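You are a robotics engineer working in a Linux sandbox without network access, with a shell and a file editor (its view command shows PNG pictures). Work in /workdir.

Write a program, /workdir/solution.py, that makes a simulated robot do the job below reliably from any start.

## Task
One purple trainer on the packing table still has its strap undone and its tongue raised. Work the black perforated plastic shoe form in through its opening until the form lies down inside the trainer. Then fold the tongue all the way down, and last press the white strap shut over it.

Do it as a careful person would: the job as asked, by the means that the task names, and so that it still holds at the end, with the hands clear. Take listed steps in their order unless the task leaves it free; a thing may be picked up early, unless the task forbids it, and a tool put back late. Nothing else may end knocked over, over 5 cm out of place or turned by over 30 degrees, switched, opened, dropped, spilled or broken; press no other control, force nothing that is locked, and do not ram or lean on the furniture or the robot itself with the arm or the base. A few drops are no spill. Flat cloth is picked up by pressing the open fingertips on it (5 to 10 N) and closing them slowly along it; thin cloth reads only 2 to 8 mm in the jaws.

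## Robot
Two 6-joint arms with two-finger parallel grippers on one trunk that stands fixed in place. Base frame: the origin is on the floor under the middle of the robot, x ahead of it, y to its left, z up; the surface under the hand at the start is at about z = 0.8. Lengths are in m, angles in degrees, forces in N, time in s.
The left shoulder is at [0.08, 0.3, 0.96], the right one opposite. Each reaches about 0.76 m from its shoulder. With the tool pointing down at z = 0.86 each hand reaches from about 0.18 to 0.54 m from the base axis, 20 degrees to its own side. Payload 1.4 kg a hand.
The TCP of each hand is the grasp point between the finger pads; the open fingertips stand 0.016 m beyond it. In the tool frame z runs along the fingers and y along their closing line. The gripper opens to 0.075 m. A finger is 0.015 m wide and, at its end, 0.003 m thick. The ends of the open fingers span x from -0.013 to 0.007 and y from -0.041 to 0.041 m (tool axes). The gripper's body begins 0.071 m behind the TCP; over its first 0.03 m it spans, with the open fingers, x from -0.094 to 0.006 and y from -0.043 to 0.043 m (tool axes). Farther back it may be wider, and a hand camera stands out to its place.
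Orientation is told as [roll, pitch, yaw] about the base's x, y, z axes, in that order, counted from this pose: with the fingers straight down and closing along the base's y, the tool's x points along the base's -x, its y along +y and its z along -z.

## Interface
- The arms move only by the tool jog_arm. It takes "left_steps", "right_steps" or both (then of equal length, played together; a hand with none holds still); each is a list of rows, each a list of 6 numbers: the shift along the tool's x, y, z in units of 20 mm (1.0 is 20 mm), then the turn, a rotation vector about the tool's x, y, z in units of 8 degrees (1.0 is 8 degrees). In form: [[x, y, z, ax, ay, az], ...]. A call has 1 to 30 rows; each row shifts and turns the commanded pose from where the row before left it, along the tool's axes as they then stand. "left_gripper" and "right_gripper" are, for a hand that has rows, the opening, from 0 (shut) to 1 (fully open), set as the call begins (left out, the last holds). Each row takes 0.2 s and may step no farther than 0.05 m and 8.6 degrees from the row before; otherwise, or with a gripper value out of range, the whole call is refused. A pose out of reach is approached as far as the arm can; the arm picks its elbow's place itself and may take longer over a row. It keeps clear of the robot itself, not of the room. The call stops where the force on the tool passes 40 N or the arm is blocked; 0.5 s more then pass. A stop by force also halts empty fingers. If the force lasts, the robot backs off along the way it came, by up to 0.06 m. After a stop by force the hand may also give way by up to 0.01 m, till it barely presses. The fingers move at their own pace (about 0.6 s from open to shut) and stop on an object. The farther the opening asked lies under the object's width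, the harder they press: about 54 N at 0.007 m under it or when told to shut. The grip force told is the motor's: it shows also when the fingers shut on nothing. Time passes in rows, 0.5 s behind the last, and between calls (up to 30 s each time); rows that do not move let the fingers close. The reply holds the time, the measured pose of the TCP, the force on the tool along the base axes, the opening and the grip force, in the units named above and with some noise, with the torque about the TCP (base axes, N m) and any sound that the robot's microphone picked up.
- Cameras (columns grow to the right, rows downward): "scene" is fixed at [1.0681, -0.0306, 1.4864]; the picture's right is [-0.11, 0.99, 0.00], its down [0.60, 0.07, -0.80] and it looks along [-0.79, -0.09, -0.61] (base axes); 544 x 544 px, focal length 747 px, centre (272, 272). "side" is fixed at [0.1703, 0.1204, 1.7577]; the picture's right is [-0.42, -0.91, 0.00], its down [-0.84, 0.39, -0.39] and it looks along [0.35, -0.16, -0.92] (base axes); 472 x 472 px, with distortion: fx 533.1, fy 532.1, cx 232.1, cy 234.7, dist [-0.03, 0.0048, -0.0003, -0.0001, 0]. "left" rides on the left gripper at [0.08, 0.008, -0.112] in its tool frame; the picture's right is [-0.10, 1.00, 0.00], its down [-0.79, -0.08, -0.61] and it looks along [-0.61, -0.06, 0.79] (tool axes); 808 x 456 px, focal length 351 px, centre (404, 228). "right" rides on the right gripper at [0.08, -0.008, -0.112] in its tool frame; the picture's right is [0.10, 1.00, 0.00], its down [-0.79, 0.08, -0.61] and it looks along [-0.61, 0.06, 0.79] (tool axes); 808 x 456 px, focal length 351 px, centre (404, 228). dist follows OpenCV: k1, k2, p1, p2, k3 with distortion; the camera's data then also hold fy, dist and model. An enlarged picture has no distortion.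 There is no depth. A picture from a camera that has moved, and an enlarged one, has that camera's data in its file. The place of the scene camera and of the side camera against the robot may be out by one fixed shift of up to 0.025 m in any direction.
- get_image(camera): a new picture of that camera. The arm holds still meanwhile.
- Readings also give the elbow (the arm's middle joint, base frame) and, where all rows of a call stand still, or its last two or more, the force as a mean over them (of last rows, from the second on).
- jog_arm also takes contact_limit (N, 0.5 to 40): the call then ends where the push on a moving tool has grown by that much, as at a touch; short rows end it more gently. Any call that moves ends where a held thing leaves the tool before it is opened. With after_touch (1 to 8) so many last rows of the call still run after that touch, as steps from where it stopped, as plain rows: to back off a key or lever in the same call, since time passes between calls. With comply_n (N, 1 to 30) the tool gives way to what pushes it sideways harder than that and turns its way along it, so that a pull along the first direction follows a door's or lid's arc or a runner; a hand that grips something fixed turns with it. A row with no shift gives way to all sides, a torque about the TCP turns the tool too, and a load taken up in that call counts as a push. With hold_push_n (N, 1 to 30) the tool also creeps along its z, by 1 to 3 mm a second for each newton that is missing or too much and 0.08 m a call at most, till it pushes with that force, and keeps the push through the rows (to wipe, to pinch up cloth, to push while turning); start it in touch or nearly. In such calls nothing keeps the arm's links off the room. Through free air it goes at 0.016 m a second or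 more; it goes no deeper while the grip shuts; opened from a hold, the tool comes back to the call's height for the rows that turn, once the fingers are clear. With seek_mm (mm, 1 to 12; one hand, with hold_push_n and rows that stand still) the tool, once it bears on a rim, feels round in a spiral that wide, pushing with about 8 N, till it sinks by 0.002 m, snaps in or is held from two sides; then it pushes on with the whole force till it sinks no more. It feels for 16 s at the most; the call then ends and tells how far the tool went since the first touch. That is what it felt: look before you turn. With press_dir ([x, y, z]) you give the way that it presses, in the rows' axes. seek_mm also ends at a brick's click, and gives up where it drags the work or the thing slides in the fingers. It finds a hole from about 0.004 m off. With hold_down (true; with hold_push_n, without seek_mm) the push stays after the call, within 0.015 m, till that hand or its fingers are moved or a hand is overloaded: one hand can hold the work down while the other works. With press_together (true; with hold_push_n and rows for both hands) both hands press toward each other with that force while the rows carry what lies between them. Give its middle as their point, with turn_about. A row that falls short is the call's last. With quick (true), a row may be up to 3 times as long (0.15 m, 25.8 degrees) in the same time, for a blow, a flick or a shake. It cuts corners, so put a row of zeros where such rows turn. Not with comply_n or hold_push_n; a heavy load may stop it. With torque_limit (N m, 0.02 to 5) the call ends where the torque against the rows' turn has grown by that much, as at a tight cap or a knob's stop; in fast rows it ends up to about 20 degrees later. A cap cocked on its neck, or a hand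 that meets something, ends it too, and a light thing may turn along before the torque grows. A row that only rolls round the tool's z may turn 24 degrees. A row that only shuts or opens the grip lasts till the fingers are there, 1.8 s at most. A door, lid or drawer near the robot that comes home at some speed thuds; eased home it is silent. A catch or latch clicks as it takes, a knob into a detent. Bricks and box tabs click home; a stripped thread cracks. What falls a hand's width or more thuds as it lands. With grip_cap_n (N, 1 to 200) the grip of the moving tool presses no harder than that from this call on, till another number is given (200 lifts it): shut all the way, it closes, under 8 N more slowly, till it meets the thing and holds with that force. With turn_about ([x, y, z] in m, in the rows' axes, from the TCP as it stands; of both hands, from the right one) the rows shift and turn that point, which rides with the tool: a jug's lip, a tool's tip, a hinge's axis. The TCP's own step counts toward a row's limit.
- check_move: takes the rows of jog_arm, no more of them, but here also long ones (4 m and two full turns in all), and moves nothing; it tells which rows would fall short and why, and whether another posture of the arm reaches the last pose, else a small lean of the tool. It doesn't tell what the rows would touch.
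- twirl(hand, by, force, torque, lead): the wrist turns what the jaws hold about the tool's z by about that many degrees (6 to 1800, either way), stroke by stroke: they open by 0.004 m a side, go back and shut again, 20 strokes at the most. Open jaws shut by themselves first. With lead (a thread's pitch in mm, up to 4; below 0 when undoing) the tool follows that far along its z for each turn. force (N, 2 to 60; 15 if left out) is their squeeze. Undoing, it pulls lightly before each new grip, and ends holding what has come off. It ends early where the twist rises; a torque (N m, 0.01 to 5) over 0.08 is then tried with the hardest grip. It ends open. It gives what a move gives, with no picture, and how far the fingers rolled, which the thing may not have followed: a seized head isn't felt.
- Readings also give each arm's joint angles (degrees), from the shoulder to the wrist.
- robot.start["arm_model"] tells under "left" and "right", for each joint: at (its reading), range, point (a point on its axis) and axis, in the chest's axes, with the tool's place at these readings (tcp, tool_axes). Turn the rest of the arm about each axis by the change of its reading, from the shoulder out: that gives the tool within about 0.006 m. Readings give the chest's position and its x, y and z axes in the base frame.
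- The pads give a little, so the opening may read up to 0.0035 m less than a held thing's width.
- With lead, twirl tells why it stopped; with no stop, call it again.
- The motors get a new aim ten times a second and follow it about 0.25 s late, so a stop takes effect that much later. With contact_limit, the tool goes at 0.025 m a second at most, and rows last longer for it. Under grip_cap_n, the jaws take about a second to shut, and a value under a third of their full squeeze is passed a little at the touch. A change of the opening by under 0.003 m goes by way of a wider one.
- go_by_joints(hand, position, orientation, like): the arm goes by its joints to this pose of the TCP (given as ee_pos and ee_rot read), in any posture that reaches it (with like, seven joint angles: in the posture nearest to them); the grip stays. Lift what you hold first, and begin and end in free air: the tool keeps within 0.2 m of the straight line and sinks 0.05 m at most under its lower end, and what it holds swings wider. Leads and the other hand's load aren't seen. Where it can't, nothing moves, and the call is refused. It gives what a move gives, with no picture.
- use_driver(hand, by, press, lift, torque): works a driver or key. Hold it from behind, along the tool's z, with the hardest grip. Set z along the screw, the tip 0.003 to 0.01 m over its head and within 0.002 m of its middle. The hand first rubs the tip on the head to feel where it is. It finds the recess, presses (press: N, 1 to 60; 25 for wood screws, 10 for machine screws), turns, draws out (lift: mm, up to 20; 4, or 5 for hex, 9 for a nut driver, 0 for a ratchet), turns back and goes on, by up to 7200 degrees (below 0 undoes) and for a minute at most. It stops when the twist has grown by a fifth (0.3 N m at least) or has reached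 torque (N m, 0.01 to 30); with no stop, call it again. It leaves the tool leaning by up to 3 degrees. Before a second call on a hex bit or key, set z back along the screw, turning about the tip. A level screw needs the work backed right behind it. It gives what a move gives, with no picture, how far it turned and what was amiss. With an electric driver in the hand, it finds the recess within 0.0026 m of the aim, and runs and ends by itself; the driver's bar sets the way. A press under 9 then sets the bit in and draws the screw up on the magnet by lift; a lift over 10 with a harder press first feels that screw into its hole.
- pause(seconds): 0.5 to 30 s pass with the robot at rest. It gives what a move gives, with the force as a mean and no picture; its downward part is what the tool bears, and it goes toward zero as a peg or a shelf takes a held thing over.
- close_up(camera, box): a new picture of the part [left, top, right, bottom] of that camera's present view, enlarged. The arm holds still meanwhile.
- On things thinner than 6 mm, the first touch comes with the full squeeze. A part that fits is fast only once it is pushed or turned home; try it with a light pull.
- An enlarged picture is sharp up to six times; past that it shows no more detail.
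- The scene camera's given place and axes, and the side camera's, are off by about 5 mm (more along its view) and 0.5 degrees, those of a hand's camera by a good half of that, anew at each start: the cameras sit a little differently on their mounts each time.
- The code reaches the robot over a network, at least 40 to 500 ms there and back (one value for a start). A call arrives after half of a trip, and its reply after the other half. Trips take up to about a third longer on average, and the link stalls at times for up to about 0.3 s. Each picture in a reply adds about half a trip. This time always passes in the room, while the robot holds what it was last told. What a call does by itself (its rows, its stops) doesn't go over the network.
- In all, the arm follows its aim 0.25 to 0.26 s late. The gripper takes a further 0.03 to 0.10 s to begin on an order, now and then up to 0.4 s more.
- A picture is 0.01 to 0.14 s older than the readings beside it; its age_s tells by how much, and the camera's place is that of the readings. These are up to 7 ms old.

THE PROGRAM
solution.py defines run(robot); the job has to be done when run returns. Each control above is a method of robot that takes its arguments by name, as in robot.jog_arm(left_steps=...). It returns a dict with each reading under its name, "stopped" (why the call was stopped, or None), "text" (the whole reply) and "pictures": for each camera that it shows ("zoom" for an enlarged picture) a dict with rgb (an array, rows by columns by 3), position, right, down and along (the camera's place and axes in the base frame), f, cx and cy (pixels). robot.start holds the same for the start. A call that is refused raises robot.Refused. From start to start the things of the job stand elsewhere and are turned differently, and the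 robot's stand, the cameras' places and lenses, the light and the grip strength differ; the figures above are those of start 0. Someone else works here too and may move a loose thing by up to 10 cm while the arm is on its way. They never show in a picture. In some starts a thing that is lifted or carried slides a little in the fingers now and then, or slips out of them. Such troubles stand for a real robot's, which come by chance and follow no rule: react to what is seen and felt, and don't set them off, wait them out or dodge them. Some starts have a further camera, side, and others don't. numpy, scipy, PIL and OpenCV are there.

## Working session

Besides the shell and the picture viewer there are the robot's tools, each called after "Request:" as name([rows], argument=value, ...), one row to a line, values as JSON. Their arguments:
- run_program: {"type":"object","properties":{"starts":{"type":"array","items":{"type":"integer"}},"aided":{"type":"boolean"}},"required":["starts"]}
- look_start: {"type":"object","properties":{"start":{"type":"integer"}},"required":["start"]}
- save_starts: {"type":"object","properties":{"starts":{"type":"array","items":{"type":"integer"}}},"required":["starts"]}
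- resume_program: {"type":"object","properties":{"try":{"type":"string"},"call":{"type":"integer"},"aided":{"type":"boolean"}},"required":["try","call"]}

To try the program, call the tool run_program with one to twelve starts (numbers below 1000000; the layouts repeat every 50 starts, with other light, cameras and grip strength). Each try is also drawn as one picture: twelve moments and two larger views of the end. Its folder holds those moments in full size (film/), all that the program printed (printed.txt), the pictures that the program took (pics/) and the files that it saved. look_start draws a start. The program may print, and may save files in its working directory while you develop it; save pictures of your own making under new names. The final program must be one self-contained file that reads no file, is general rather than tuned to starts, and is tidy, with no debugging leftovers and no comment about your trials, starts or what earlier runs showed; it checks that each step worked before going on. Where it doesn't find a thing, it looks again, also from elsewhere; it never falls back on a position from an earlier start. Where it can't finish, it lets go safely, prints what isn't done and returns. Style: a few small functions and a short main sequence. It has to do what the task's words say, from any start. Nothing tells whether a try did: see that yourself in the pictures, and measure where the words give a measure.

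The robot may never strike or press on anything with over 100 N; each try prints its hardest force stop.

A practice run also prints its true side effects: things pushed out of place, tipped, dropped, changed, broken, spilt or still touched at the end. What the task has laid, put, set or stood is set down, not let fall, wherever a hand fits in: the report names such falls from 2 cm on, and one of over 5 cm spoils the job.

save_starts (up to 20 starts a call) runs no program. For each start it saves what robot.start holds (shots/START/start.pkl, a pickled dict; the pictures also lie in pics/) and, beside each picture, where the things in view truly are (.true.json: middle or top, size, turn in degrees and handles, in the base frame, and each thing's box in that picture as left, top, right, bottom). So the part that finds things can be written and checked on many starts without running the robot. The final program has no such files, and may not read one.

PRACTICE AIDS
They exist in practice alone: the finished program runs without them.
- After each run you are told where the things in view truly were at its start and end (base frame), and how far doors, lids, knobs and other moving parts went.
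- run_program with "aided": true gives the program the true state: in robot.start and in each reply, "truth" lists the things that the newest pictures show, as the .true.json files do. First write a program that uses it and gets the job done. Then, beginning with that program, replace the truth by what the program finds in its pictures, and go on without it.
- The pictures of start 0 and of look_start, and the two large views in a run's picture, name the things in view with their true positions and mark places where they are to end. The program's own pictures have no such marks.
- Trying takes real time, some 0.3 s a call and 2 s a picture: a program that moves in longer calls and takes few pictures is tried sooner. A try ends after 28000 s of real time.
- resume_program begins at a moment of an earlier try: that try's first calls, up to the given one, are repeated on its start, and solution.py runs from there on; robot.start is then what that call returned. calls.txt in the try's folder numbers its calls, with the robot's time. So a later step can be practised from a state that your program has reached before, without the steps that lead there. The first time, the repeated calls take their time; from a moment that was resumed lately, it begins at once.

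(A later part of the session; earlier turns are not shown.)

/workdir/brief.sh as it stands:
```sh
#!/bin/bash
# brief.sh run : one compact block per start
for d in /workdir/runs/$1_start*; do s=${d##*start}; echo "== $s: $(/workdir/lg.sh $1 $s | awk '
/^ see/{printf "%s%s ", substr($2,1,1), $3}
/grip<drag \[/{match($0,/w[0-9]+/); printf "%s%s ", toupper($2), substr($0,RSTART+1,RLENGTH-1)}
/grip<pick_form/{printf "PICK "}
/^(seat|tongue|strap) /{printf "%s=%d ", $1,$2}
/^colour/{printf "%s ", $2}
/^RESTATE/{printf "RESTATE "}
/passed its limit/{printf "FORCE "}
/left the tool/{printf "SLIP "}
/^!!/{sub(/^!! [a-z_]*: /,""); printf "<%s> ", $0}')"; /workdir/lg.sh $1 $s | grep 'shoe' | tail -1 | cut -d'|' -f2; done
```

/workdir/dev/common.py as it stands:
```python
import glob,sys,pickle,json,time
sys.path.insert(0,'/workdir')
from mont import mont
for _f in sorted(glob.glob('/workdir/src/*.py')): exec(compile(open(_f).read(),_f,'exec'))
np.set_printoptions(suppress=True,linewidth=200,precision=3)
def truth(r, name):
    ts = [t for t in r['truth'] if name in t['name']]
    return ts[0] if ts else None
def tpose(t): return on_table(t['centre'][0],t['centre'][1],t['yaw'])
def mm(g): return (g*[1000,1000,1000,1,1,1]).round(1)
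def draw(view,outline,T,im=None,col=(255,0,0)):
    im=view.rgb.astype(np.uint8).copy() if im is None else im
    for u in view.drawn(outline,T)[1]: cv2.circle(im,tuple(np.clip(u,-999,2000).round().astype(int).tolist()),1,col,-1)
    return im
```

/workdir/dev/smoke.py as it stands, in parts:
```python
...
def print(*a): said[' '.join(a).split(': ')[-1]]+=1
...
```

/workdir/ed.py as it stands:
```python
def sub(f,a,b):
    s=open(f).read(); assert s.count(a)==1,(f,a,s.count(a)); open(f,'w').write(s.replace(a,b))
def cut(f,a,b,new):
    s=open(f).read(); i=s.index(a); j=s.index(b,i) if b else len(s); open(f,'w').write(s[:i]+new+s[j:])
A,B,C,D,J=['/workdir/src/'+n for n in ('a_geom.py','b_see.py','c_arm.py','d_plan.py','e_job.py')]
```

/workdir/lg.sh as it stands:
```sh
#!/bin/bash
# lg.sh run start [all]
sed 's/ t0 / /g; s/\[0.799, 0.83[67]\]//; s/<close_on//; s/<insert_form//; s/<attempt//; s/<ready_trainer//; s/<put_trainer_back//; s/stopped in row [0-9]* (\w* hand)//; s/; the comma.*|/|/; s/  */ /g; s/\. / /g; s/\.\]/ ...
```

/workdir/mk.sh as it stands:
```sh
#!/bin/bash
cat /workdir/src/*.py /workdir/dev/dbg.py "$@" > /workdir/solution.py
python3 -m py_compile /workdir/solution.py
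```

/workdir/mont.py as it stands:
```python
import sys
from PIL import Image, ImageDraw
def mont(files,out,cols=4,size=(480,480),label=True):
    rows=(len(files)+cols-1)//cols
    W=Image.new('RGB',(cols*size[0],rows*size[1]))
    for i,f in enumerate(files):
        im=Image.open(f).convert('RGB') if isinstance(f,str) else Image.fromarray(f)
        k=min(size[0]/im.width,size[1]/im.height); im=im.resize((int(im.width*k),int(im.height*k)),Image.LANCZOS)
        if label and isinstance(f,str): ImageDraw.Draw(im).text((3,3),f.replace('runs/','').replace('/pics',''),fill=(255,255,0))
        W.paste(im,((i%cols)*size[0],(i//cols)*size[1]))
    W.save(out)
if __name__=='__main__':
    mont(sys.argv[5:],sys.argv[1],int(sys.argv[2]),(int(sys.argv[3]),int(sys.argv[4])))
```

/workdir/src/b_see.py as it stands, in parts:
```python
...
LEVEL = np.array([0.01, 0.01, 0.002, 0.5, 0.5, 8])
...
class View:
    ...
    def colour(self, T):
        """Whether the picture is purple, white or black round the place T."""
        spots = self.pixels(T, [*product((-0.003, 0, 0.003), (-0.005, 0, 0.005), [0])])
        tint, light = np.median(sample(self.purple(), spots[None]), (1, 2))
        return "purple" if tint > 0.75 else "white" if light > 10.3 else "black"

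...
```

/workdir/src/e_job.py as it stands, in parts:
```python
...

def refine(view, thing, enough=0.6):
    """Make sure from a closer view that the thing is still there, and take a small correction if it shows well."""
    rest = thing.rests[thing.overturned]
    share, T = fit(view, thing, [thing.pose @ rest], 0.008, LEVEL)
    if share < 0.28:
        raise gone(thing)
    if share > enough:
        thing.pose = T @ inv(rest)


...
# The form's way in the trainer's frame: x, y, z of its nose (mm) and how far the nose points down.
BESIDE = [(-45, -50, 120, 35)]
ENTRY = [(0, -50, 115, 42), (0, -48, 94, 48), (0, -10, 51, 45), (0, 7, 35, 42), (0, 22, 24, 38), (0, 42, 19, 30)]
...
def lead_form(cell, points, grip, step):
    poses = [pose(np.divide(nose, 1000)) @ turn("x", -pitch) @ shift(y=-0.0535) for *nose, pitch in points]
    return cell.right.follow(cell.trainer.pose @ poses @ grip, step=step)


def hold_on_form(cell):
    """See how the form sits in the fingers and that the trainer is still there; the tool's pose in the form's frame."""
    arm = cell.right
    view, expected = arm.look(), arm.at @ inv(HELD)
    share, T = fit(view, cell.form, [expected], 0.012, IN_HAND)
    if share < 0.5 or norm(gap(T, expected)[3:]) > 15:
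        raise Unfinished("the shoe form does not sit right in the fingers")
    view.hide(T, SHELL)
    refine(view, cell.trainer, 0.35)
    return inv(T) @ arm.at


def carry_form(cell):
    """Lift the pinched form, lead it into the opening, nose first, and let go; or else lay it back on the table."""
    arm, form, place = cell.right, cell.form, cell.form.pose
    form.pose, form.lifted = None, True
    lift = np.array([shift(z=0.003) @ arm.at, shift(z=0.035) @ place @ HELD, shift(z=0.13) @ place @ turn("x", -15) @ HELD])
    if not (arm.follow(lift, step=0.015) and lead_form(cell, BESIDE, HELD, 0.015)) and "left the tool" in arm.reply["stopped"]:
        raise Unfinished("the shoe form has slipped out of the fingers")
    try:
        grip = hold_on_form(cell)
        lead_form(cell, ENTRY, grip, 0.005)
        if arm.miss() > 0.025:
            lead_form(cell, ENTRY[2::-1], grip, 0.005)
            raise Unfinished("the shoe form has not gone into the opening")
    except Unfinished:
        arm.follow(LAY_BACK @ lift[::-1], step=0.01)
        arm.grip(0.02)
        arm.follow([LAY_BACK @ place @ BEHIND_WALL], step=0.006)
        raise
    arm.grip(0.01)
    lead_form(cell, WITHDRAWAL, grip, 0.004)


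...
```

Request:
run_program(starts=[57,60,54,64], aided=true)

```text
start 57: the program ran to its end; ended at 346 s after 205 calls; force stops 0; side effects: none; picture: runs/051_start57/film.png
truly, at the start (base frame, m): small shoe form middle [0.605, 0.075, 0.818], turned -166.0 degrees; small purple right trainer middle [0.452, -0.105, 0.852], turned 12.0 degrees; shoe tongue middle [0.446, -0.072, 0.903], turned to 75.0 degrees (shut 0.0, open 75.0); hook-and-loop strap middle [0.393, -0.115, 0.882], turned to 88.0 degrees (shut 0.0, open 88.0); inner side of the collar middle [0.432, -0.144, 0.871], turned to -0.0 degrees (shut 0.0, open 28.0); strap end middle [0.373, -0.118, 0.936], turned to 70.4 degrees (shut 0.0, open 70.0); outer side of the collar middle [0.487, -0.131, 0.871], turned to -0.0 degrees (shut 0.0, open 28.0); check card middle [0.73, 0.19, 0.8], turned -88.0 degrees; outer side of the collar middle [0.765, -0.379, 0.871], turned to -0.0 degrees (shut 0.0, open 28.0); inner side of the collar middle [0.77, -0.435, 0.871], turned to -0.0 degrees (shut 0.0, open 28.0); crepe rubber block middle [0.71, 0.06, 0.81], turned -78.0 degrees; strap end middle [0.802, -0.373, 0.869], turned to -0.0 degrees (shut 0.0, open 70.0); shoe tongue middle [0.797, -0.405, 0.879], turned to -0.0 degrees (shut 0.0, open 75.0); small purple left trainer middle [0.801, -0.405, 0.852], turned -86.0 degrees; hook-and-loop strap middle [0.805, -0.422, 0.883], turned to -0.0 degrees (shut 0.0, open 88.0); top drawer middle [0.662, 0.58, 0.661], slid to 0.0 (shut 0.0, open 0.415)
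truly, at the end (base frame, m): small shoe form middle [0.461, -0.12, 0.84], turned 9.0 degrees; small purple right trainer middle [0.457, -0.116, 0.852], turned 12.0 degrees; shoe tongue middle [0.459, -0.12, 0.879], turned to -0.0 degrees (shut 0.0, open 75.0); hook-and-loop strap middle [0.44, -0.117, 0.883], turned to -0.0 degrees (shut 0.0, open 88.0); inner side of the collar middle [0.438, -0.155, 0.871], turned to -0.0 degrees (shut 0.0, open 28.0); outer side of the collar middle [0.493, -0.142, 0.871], turned to -0.0 degrees (shut 0.0, open 28.0)
truly, parts that move: shoe tongue turns from 0 (shut) to 75 (open) degrees: 75 at the start, 75 to 75 on the way, 75 at the end; hook-and-loop strap turns from 0 (shut) to 88 (open) degrees: 88 at the start, 88 to 88 on the way, 88 at the end; inner side of the collar turns from 0 (shut) to 28 (open) degrees: -0 at the start, -0 to -0 on the way, -0 at the end; strap end turns from 0 (shut) to 70 (open) degrees: 70.4 at the start, 70.4 to 70.4 on the way, 70.4 at the end; outer side of the collar turns from 0 (shut) to 28 (open) degrees: -0 at the start, -0 to -0 on the way, -0 at the end; outer side of the collar turns from 0 (shut) to 28 (open) degrees: -0 at the start, -0 to -0 on the way, -0 at the end; inner side of the collar turns from 0 (shut) to 28 (open) degrees: -0 at the start, -0 to -0 on the way, -0 at the end; strap end turns from 0 (shut) to 70 (open) degrees: -0 at the start, -0 to -0 on the way, -0 at the end

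start 60: the program ran to its end; ended at 482 s after 308 calls; force stops 0; side effects: none; picture: runs/051_start60/film.png
truly, at the start (base frame, m): small shoe form middle [0.514, 0.036, 0.818], turned 97.0 degrees; small purple right trainer middle [0.543, -0.149, 0.852], turned -11.0 degrees; shoe tongue middle [0.551, -0.117, 0.903], turned to 75.0 degrees (shut 0.0, open 75.0); hook-and-loop strap middle [0.485, -0.135, 0.882], turned to 88.0 degrees (shut 0.0, open 88.0); inner side of the collar middle [0.51, -0.177, 0.871], turned to -0.0 degrees (shut 0.0, open 28.0); strap end middle [0.466, -0.13, 0.936], turned to 70.4 degrees (shut 0.0, open 70.0); outer side of the collar middle [0.565, -0.187, 0.871], turned to -0.0 degrees (shut 0.0, open 28.0); check card middle [0.73, 0.19, 0.8], turned -88.0 degrees; outer side of the collar middle [0.765, -0.379, 0.871], turned to -0.0 degrees (shut 0.0, open 28.0); inner side of the collar middle [0.77, -0.435, 0.871], turned to -0.0 degrees (shut 0.0, open 28.0); crepe rubber block middle [0.71, 0.06, 0.81], turned -78.0 degrees; strap end middle [0.802, -0.373, 0.869], turned to -0.0 degrees (shut 0.0, open 70.0); shoe tongue middle [0.797, -0.405, 0.879], turned to -0.0 degrees (shut 0.0, open 75.0); small purple left trainer middle [0.801, -0.405, 0.852], turned -86.0 degrees; hook-and-loop strap middle [0.805, -0.422, 0.883], turned to -0.0 degrees (shut 0.0, open 88.0); top drawer middle [0.662, 0.58, 0.661], slid to 0.0 (shut 0.0, open 0.415)
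truly, at the end (base frame, m): small shoe form middle [0.547, -0.145, 0.84], turned -15.0 degrees; small purple right trainer middle [0.544, -0.151, 0.852], turned -10.0 degrees; shoe tongue middle [0.544, -0.156, 0.879], turned to -0.0 degrees (shut 0.0, open 75.0); hook-and-loop strap middle [0.527, -0.146, 0.883], turned to -0.0 degrees (shut 0.0, open 88.0); inner side of the collar middle [0.511, -0.18, 0.871], turned to -0.0 degrees (shut 0.0, open 28.0)
truly, parts that move: shoe tongue turns from 0 (shut) to 75 (open) degrees: 75 at the start, 75 to 75 on the way, 75 at the end; hook-and-loop strap turns from 0 (shut) to 88 (open) degrees: 88 at the start, 88 to 88 on the way, 88 at the end; inner side of the collar turns from 0 (shut) to 28 (open) degrees: -0 at the start, -0 to -0 on the way, -0 at the end; strap end turns from 0 (shut) to 70 (open) degrees: 70.4 at the start, 70.4 to 70.4 on the way, 70.4 at the end; outer side of the collar turns from 0 (shut) to 28 (open) degrees: -0 at the start, -0 to -0 on the way, -0 at the end; outer side of the collar turns from 0 (shut) to 28 (open) degrees: -0 at the start, -0 to -0 on the way, -0 at the end; inner side of the collar turns from 0 (shut) to 28 (open) degrees: -0 at the start, -0 to -0 on the way, -0 at the end; strap end turns from 0 (shut) to 70 (open) degrees: -0 at the start, -0 to -0 on the way, -0 at the end
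insert_form: the trainer is not where it was

start 54: the program ran to its end; ended at 381 s after 265 calls; force stops 0; side effects: none; picture: runs/051_start54/film.png
truly, at the start (base frame, m): small shoe form middle [0.606, 0.163, 0.818], turned 63.0 degrees; small purple right trainer middle [0.644, -0.12, 0.852], turned 89.0 degrees; shoe tongue middle [0.611, -0.118, 0.903], turned to 75.0 degrees (shut 0.0, open 75.0); hook-and-loop strap middle [0.64, -0.179, 0.882], turned to 88.0 degrees (shut 0.0, open 88.0); strap end middle [0.639, -0.2, 0.936], turned to 70.4 degrees (shut 0.0, open 70.0); inner side of the collar middle [0.677, -0.148, 0.871], turned to -0.0 degrees (shut 0.0, open 28.0); outer side of the collar middle [0.678, -0.092, 0.871], turned to -0.0 degrees (shut 0.0, open 28.0); check card middle [0.78, 0.14, 0.8], turned -88.0 degrees; outer side of the collar middle [0.815, -0.429, 0.871], turned to -0.0 degrees (shut 0.0, open 28.0)
truly, at the end (base frame, m): small shoe form middle [0.647, -0.133, 0.843], turned 90.0 degrees; small purple right trainer middle [0.644, -0.135, 0.852], turned 88.0 degrees; shoe tongue middle [0.648, -0.134, 0.879], turned to -0.0 degrees (shut 0.0, open 75.0); hook-and-loop strap middle [0.641, -0.152, 0.883], turned to -0.0 degrees (shut 0.0, open 88.0)
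truly, parts that move: shoe tongue turns from 0 (shut) to 75 (open) degrees: 75 at the start, -0 to 75 on the way, -0 at the end; hook-and-loop strap turns from 0 (shut) to 88 (open) degrees: 88 at the start, -0 to 88 on the way, -0 at the end; strap end turns from 0 (shut) to 70 (open) degrees: 70.4 at the start, 70.4 to 70.4 on the way, 70.4 at the end; inner side of the collar turns from 0 (shut) to 28 (open) degrees: -0 at the start, -0 to -0 on the way, -0 at the end; outer side of the collar turns from 0 (shut) to 28 (open) degrees: -0 at the start, -0 to -0 on the way, -0 at the end; outer side of the collar turns from 0 (shut) to 28 (open) degrees: -0 at the start, -0 to -0 on the way, -0 at the end; shoe tongue turns from 0 (shut) to 75 (open) degrees: 75 at the start, 75 to 75 on the way, 75 at the end; hook-and-loop strap turns from 0 (shut) to 88 (open) degrees: 88 at the start, 88 to 88 on the way, 88 at the end

start 64: the program ran to its end; ended at 362 s after 248 calls; force stops 0; side effects: none; picture: runs/051_start64/film.png
truly, at the start (base frame, m): small shoe form middle [0.605, 0.258, 0.818], turned -6.0 degrees; small purple right trainer middle [0.516, -0.039, 0.852], turned 118.0 degrees; shoe tongue middle [0.487, -0.054, 0.903], turned to 75.0 degrees (shut 0.0, open 75.0); hook-and-loop strap middle [0.542, -0.093, 0.882], turned to 88.0 degrees (shut 0.0, open 88.0); strap end middle [0.552, -0.111, 0.936], turned to 70.4 degrees (shut 0.0, open 70.0); inner side of the collar middle [0.559, -0.047, 0.871], turned to -0.0 degrees (shut 0.0, open 28.0); outer side of the collar middle [0.532, 0.002, 0.871], turned to -0.0 degrees (shut 0.0, open 28.0); check card middle [0.73, 0.24, 0.8], turned -88.0 degrees; outer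 side of the collar middle [0.765, -0.329, 0.871], turned to -0.0 degrees (shut 0.0, open 28.0); crepe rubber block middle [0.71, 0.11, 0.81], turned -78.0 degrees; inner side of the collar middle [0.77, -0.385, 0.871], turned to -0.0 degrees (shut 0.0, open 28.0); shoe tongue middle [0.797, -0.355, 0.879], turned to -0.0 degrees (shut 0.0, open 75.0); strap end middle [0.802, -0.323, 0.869], turned to -0.0 degrees (shut 0.0, open 70.0); small purple left trainer middle [0.801, -0.355, 0.852], turned -86.0 degrees; hook-and-loop strap middle [0.805, -0.372, 0.883], turned to -0.0 degrees (shut 0.0, open 88.0)
truly, at the end (base frame, m): small shoe form middle [0.51, -0.037, 0.84], turned 121.0 degrees; small purple right trainer middle [0.508, -0.041, 0.852], turned 120.0 degrees; shoe tongue middle [0.511, -0.038, 0.879], turned to -0.0 degrees (shut 0.0, open 75.0); hook-and-loop strap middle [0.514, -0.057, 0.883], turned to -0.0 degrees (shut 0.0, open 88.0)
truly, parts that move: shoe tongue turns from 0 (shut) to 75 (open) degrees: 75 at the start, 75 to 75 on the way, 75 at the end; hook-and-loop strap turns from 0 (shut) to 88 (open) degrees: 88 at the start, 88 to 88 on the way, 88 at the end; strap end turns from 0 (shut) to 70 (open) degrees: 70.4 at the start, 70.4 to 70.4 on the way, 70.4 at the end; inner side of the collar turns from 0 (shut) to 28 (open) degrees: -0 at the start, -0 to -0 on the way, -0 at the end; outer side of the collar turns from 0 (shut) to 28 (open) degrees: -0 at the start, -0 to -0 on the way, -0 at the end; outer side of the collar turns from 0 (shut) to 28 (open) degrees: -0 at the start, -0 to -0 on the way, -0 at the end; inner side of the collar turns from 0 (shut) to 28 (open) degrees: -0 at the start, -0 to -0 on the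 way, -0 at the end; shoe tongue turns from 0 (shut) to 75 (open) degrees: -0 at the start, -0 to -0 on the way, -0 at the end
insert_form: the shoe form is not where it was
```

```bash
cd /workdir && ./brief.sh 051; grep -h -E 'CHK|RESTATE|^rgb|^plan' runs/051_start*/log.txt | cut -c1-300
```

```text
== 54: t.88 t.90 t.83 R14 t.90 t.91 R8 f1.00 f.98 f.97 L52 f.96 f1.00 L52 f1.00 f.79 L51 t.77 purple f.98 f.90 f.88 t.62 seat=59 t.77 black t.83 black tongue=88 t.79 purple t.79 purple strap=93 t.78 white t.84 t.73 R69 t.83 t.49 R69 
 shoe [.644 -.135] 88 form [2 -3 43] y2 t6 [.819 .868] tg -0 st -0.0
== 57: t.97 t.86 t.80 R6 f.92 f.88 f.92 L52 f.98 f.70 L52 t.89 purple f1.00 f.91 f.88 t.74 seat=59 t.92 black t.91 black tongue=88 t.78 purple t.81 purple strap=93 t.80 white t.83 t.74 R70 
 shoe [.457 -.116] 12 form [3 -5 40] y-3 t3 [.819 .861] tg -0 st -0.0
== 60: t.91 t.83 t.56 R8 f1.00 f1.00 f.68 R51 f.96 f.82 L53 t.94 purple f.91 f1.00 f.92 t.15 <the trainer is not where it was> t.96 t.93 purple f.92 f.98 f.99 R53 t.91 purple f.96 f.94 f.92 t.45 seat=57 t.86 black t.93 black tongue=90 t.79 purple t.78 purple strap=90 t.77 white t.83 t.69 R69 t.72 t.55 R7 
 shoe [.544 -.151] -10 form [2 6 40] y-5 t2 [.819 .86] tg -0 st -0.0
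== 64: t.80 t.79 t.81 R7 f.93 f.98 f.94 L50 SLIP f.92 f.92 L50 f1.00 f.21 <the form is not where it was> f.96 f.97 f.72 L53 t.93 purple f.97 f.86 f.90 t.65 seat=53 t.58 black t.73 black tongue=88 t.76 purple t.77 purple strap=88 t.67 white t.82 t.66 R68 
 shoe [.508 -.041] 120 form [2 -4 40] y1 t3 [.819 .861] tg -0 st -0.0
CHK 24 every row is in reach
plan right w 0.011 cost 7.0 to [ 0.572 -0.184] 89.0
plan right w 0.011 cost 0.9 to [ 0.505 -0.33 ] 178.0
plan left w 0.0515 cost 0.4 to [0.5   0.189] 64.0
plan left w 0.0515 cost 1.1 to [0.51 0.05] 160.0
plan left w 0.0515 cost 2.0 to [ 0.505 -0.08 ] -143.0
rgb purple [110. 102. 153.] 0.23
rgb black [58. 60. 70.] 0.04
rgb black [65. 68. 78.] 0.03
rgb purple [166. 157. 232.] 0.21
rgb purple [179. 168. 246.] 0.21
rgb white [248. 239. 234.] 0.01
plan right w 0.063 cost 1.0 to [ 0.563 -0.211] 88.0
plan right w 0.063 cost 2.6 to [ 0.66  -0.125] 88.0
CHK 24 every row is in reach
plan right w 0.011 cost 0.7 to [ 0.505 -0.33 ] 178.0
plan left w 0.0515 cost 1.8 to [0.5  0.08] -164.0
plan left w 0.0515 cost 1.0 to [ 0.505 -0.08 ] -143.0
rgb purple [116. 108. 165.] 0.23
rgb black [39. 40. 57.] 0.13
rgb black [56. 60. 73.] 0.05
rgb purple [162. 154. 251.] 0.25
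rgb purple [157. 150. 246.] 0.25
rgb white [254. 254. 254.] -0.00
plan right w 0.063 cost 1.0 to [ 0.46  -0.109] 9.0
CHK 24 every row is in reach
plan right w 0.011 cost 1.3 to [ 0.505 -0.33 ] 178.0
plan right w 0.0515 cost 1.0 to [0.51 0.05] 177.0
plan left w 0.0515 cost 1.0 to [ 0.505 -0.08 ] -143.0
rgb purple [ 93.  80. 114.] 0.23
rgb purple [ 98.  86. 122.] 0.22
plan right w 0.0515 cost 0.0 to [ 0.505 -0.08 ] -143.0
rgb purple [ 99.  86. 121.] 0.22
rgb black [43. 41. 45.] 0.05
rgb black [43. 42. 45.] 0.03
rgb purple [146. 130. 193.] 0.24
rgb purple [156. 140. 207.] 0.23
rgb white [210. 210. 210.] -0.00
plan right w 0.063 cost 1.0 to [ 0.523 -0.237] -7.0
plan right w 0.011 cost 2.5 to [ 0.54  -0.144] -7.0
CHK 24 every row is in reach
plan right w 0.011 cost 0.9 to [ 0.505 -0.33 ] 178.0
plan left w 0.0515 cost 4.0 to [0.5  0.25] -6.0
plan left w 0.0515 cost 1.0 to [0.51 0.05] -45.0
plan left w 0.0515 cost 1.0 to [ 0.505 -0.08 ] -143.0
plan left w 0.0515 cost 1.0 to [ 0.505 -0.08 ] -143.0
rgb purple [111.  98. 141.] 0.22
rgb black [66. 68. 72.] 0.02
rgb black [63. 65. 69.] 0.01
rgb purple [182. 166. 242.] 0.22
rgb purple [182. 166. 241.] 0.22
rgb white [255. 254. 255.] 0.00
plan right w 0.063 cost 1.1 to [ 0.519 -0.037] 119.0
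```

```bash
cd /workdir && ./lg.sh 051 60 | sed -n 26,50p | cut -c1-170; echo; ./lg.sh 051 54 | grep -A30 'lead_form<carry' | cut -c1-170; ./lg.sh 051 64 | sed -n 9,22p | cut -c1-170
```

```text
colour purple
 see form .91 [6.7 -4.5 -1 -0.4 -0 3.1]
 see form 1.00 [8.5 4.9 -0.4 -0.4 0 3.2]
185s r pick_form<fetch_form [1 0.3 -0.2] w18 F1 | shoe [.506 -.323] 173 form [26 -243 18] y47 
188s r grip<pinch<pick_form [2.1 0.4 1.1] w1 F1 | shoe [.506 -.323] 173 form [21 -245 20] y44 t5 [.799 .842]
190s r grip<pinch<pick_form [2.2 0.4 1.1] w1 F1 | 
193s r carry_form<fetch_form [-0.6 -0.8 -1.5] w1 F-4 | shoe [.506 -.323] 173 form [38 -249 143] y38 t18 [.909 .978]
197s r lead_form<carry_form [0.7 -0.7 3.6] w1 F3 | shoe [.506 -.323] 173 form [-27 -101 156] y-10 t33 [.91 1.003]
 see form .92 [10.9 2.6 138.3 38.2 -7 9 ]
 see trainer .15 [-1.2 5.5 -6.5 -0.1 3.6 1.3]
207s r carry_form<fetch_form [0.6 -1 1.2] w1 F1 | shoe [.506 -.323] 173 form [39 -272 23] y43 t5 [.801 .845]
210s r grip<carry_form<fetch_form [1 -0.9 0.8] w20 F-0 | shoe [.506 -.323] 173 form [37 -270 18] y48 
!! insert_form: the trainer is not where it was
 see trainer .96 [5.9 -3.4 -0.2 0.1 -0.1 -0.7]
237s r grip<survey<survey [1.1 1.4 -2.3] w75 F-2 | 
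 see trainer .93 [-8.1 3.8 -5.2 -0.6 3.6 4.3]
rgb purple [98 86 122] .22
colour purple
 see form .92 [7.1 -2 -0.2 0 0 -0.3]
plan right w .0515 cost 0 to [.505 -.08 ] -143.0
 see form .98 [0.1 -1.6 -0.5 -1 1.2 4.1]
 see form .99 [1.4 1.6 0 -1 1.3 4.2]
273s r grip<drag [0.9 0 0.9] w53 F-0 | shoe [.506 -.323] 173 form [37 -270 19] y48 t2 [0.8 .838]
275s r drag<bring [2 5.3 5.1] w53 F0 | shoe [.506 -.323] 173 form [31 -246 20] y40 t3 [.799 .84]
277s r grip<drag<bring [3.7 4.1 5.8] w75 F-0 | shoe [.506 -.323] 173 form [32 -243 18] y42 

230s r lead_form<carry_form [-2.1 -0.8 0.6] w1 F-4 | shoe [.512 -.335] -175 form [-40 -85 158] y-10 t29 [.914 1.002]
 see form .88 [3.2 11.1 144.3 39.1 -4.4 6.3]
 see trainer .62 [4 3.8 -1.3 -1.3 -0.9 -0 ]
240s r lead_form<carry_form [0.9 2.7 11.9] w1 F7 | shoe [.515 -.333] -178 form [1 -2 68] y-3 t23 [.829 .908] ci 0.8
243s r grip<carry_form<fetch_form [2.1 2 14.8] w10 F1 | shoe [.518 -.332] -179 form [2 -0 57] y-4 t24 [.817 .898] ci 2.9
248s r lead_form<carry_form [-1.4 0.1 0.7] w10 F-3 | shoe [.518 -.332] -179 form [2 -4 43] y1 t6 [.819 .868]
250s r grip<press<press [-0.6 0.2 2.5] w16 F-0 | 
257s r trace<press [-2 -35 59] w16 F15 | shoe [.518 -.332] -179 form [2 -6 44] y0 t3 [.824 .865]
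259s r trace<press [1 -30 67] w16 F-1 | shoe [.518 -.332] -179 form [2 -6 44] y0 t2 [.824 .865]
seat 59
266s r grip<survey<survey [1.1 0.7 -0.1] w75 F-3 | 
 see trainer .77 [4.3 0.3 -2.4 -0.6 -0.9 0.1]
rgb black [58 60 70] .04
colour black
270s r grip<survey<survey [0.5 1.3 3.7] w75 F-0 | 
 see trainer .83 [5 -2 -1.9 -1 -1.4 -0.6]
rgb black [65 68 78] .03
colour black
274s r grip<press<press [0.6 1 2.2] w20 F-2 | 
284s r trace<press [-2 -10 88] w20 F14 | shoe [.518 -.332] -179 form [2 -6 45] y1 t2 [.825 .865] tg -0.0
tongue 88
292s r grip<survey<survey [0.7 1.6 0.4] w75 F1 | 
 see trainer .79 [3.7 -0.9 -2.3 -1.3 -0.1 0 ]
rgb purple [166 157 232] .21
colour purple
297s r grip<survey<survey [-1.1 1.6 1.5] w75 F-2 | 
 see trainer .79 [3.6 0.5 -2.6 -1.3 -0 0.2]
rgb purple [179 168 246] .21
colour purple
300s r grip<press<press [-1 1.4 1.6] w0 F-1 | 
314s r trace<press [5 2 94] w0 F17 | shoe [.518 -.332] -179 form [2 -6 45] y1 t2 [.825 .865] tg -0 st -0.0
strap 93
323s r grip<survey<survey [-0.5 -0.1 1.2] w75 F-0 | 
 see trainer .78 [4.2 5.7 -7.8 0 -0.2 0.4]
rgb white [248 239 234] .01
colour white
47s r grip<drag<bring [0.7 0.8 -2.9] w41 F0 | shoe [.511 -.327] -177 form [-124 -579 18] y171 
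 see form .93 [4.3 -7.6 -0.3 -0 0 -0.1]
plan left w .0515 cost 4 to [0.5 .25] -6.0
 see form .98 [0.1 5.4 -4.8 -1.4 0 -0.4]
 see form .94 [2.2 8.4 -3.9 -1.4 0 0.1]
83s l grip<drag [-1.5 -1.4 0.8] w50 F-0 | shoe [.511 -.327] -177 form [-124 -579 18] y171 t1 
86s l drag<bring [0 0 0] w41 F0 : the held thing left the tool| shoe [.511 -.327] -177 form [-74 -561 18] y165 
88s l grip<drag<bring [-0.9 -1.5 0 ] w75 F-1 | 
plan left w .0515 cost 1 to [.51 .05] -45.0
 see form .92 [-1.2 4.7 -5.1 -0.2 0.1 0.1]
 see form .92 [1.9 5.7 -4.1 -0.2 0.1 0.2]
108s l grip<drag [-0.3 -0.8 2.2] w50 F1 | shoe [.511 -.327] -177 form [-75 -560 19] y165 t2 [.799 .838]
114s l drag<bring [2.2 -7.4 12.9] w46 F3 | shoe [.511 -.327] -177 form [-23 -366 18] y132 
116s l grip<drag<bring [0.2 -4 5.9] w75 F2 | 
```

```bash
cd /workdir && python3 - <<'EOF'
import json,glob
f=glob.glob('/workdir/shots/7/pics/*scene.true.json')[0]
t=json.load(open(f))
for x in (t if isinstance(t,list) else t.get('things',t)):
    if 'form' in x['name'] or 'right trainer' in x['name'] or 'goal' in json.dumps(x): print(json.dumps(x)[:500])
EOF
ls runs/051_start60/d*; python3 mont.py m.png 2 700 400 runs/051_start60/d13*.png runs/051_start60/d23*.png runs/043_start60/d13*.png runs/051_start57/d13*.png
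```

```text
{"name": "small shoe form", "centre": [0.605, 0.075, 0.818], "size": [0.054, 0.106, 0.037], "yaw": -166.0, "tilt": 0, "foot_top_z": [0.799, 0.836], "box": [389, 176, 446, 243]}
{"name": "small purple right trainer", "centre": [0.452, -0.105, 0.852], "size": [0.085, 0.231, 0.105], "yaw": 12.0, "tilt": 0, "foot_top_z": [0.799, 0.904], "box": [305, 266, 407, 353]}
runs/051_start60/d01_iner.png
runs/051_start60/d02_iner.png
runs/051_start60/d03_iner.png
runs/051_start60/d04_form.png
runs/051_start60/d05_form.png
runs/051_start60/d06_form.png
runs/051_start60/d07_form.png
runs/051_start60/d08_form.png
runs/051_start60/d09_iner.png
runs/051_start60/d10_form.png
runs/051_start60/d11_form.png
runs/051_start60/d12_form.png
runs/051_start60/d13_iner.png
runs/051_start60/d14_iner.png
runs/051_start60/d15_iner.png
runs/051_start60/d16_form.png
runs/051_start60/d17_form.png
runs/051_start60/d18_form.png
runs/051_start60/d19_iner.png
runs/051_start60/d20_form.png
runs/051_start60/d21_form.png
runs/051_start60/d22_form.png
runs/051_start60/d23_iner.png
runs/051_start60/d24_iner.png
runs/051_start60/d25_iner.png
runs/051_start60/d26_iner.png
runs/051_start60/d27_iner.png
runs/051_start60/d28_iner.png
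runs/051_start60/d29_iner.png
runs/051_start60/d30_iner.png
runs/051_start60/d31_iner.png
runs/051_start60/d32_iner.png
```

View /workdir/m.png

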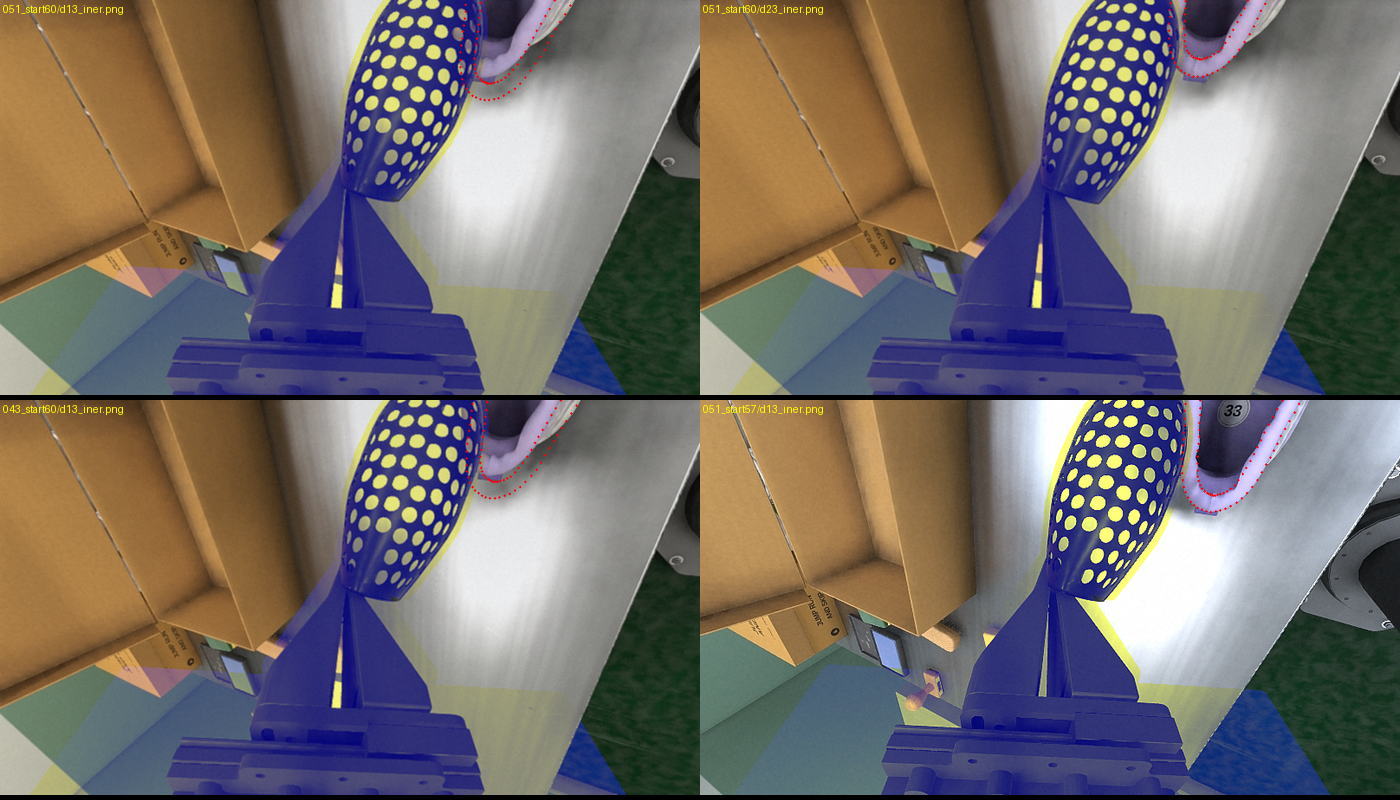

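```bash
cd /workdir && cat > e_.py <<'EOF'
from ed import *
sub(J,"BESIDE = [(-45, -50, 120, 35)]","BESIDE = [(-48, -28, 122, 35)]")
sub(J,"def refine(view, thing, enough=0.6):","def refine(view, thing, reach=0.008, enough=0.6):")
sub(J,"[thing.pose @ rest], 0.008, LEVEL)","[thing.pose @ rest], reach, LEVEL)")
sub(J,"refine(view, cell.trainer, 0.35)","refine(view, cell.trainer, 0.028, 0)")
sub(J,'''        grip = hold_on_form(cell)
''','''        lead_form(cell, BESIDE, hold_on_form(cell), 0.01)
        grip = hold_on_form(cell)
''')
sub(B,"tint > 0.75","tint > 0.85")
EOF
python3 e_.py; python3 dev/smoke.py 2 && ./mk.sh dev/hook.py
```

```text
{'the shoe form does not lie in the trainer': 7, 'the strap is not shut': 1, 'the fingers have missed the trainer': 10, 'put_trainer_back': 1, 'the shoe form is not where it was': 1, 'the arm was stopped on its way': 1, 'the shoe form does not sit right in the fingers': 1, 'the trainer is not where it was': 5, 'the shoe form has not gone into the opening': 1, 'a finger came down on the trainer': 1, 'the shoe form has slipped out of the fingers': 1, 'insert_form, fold_tongue, press_strap': 1}
```

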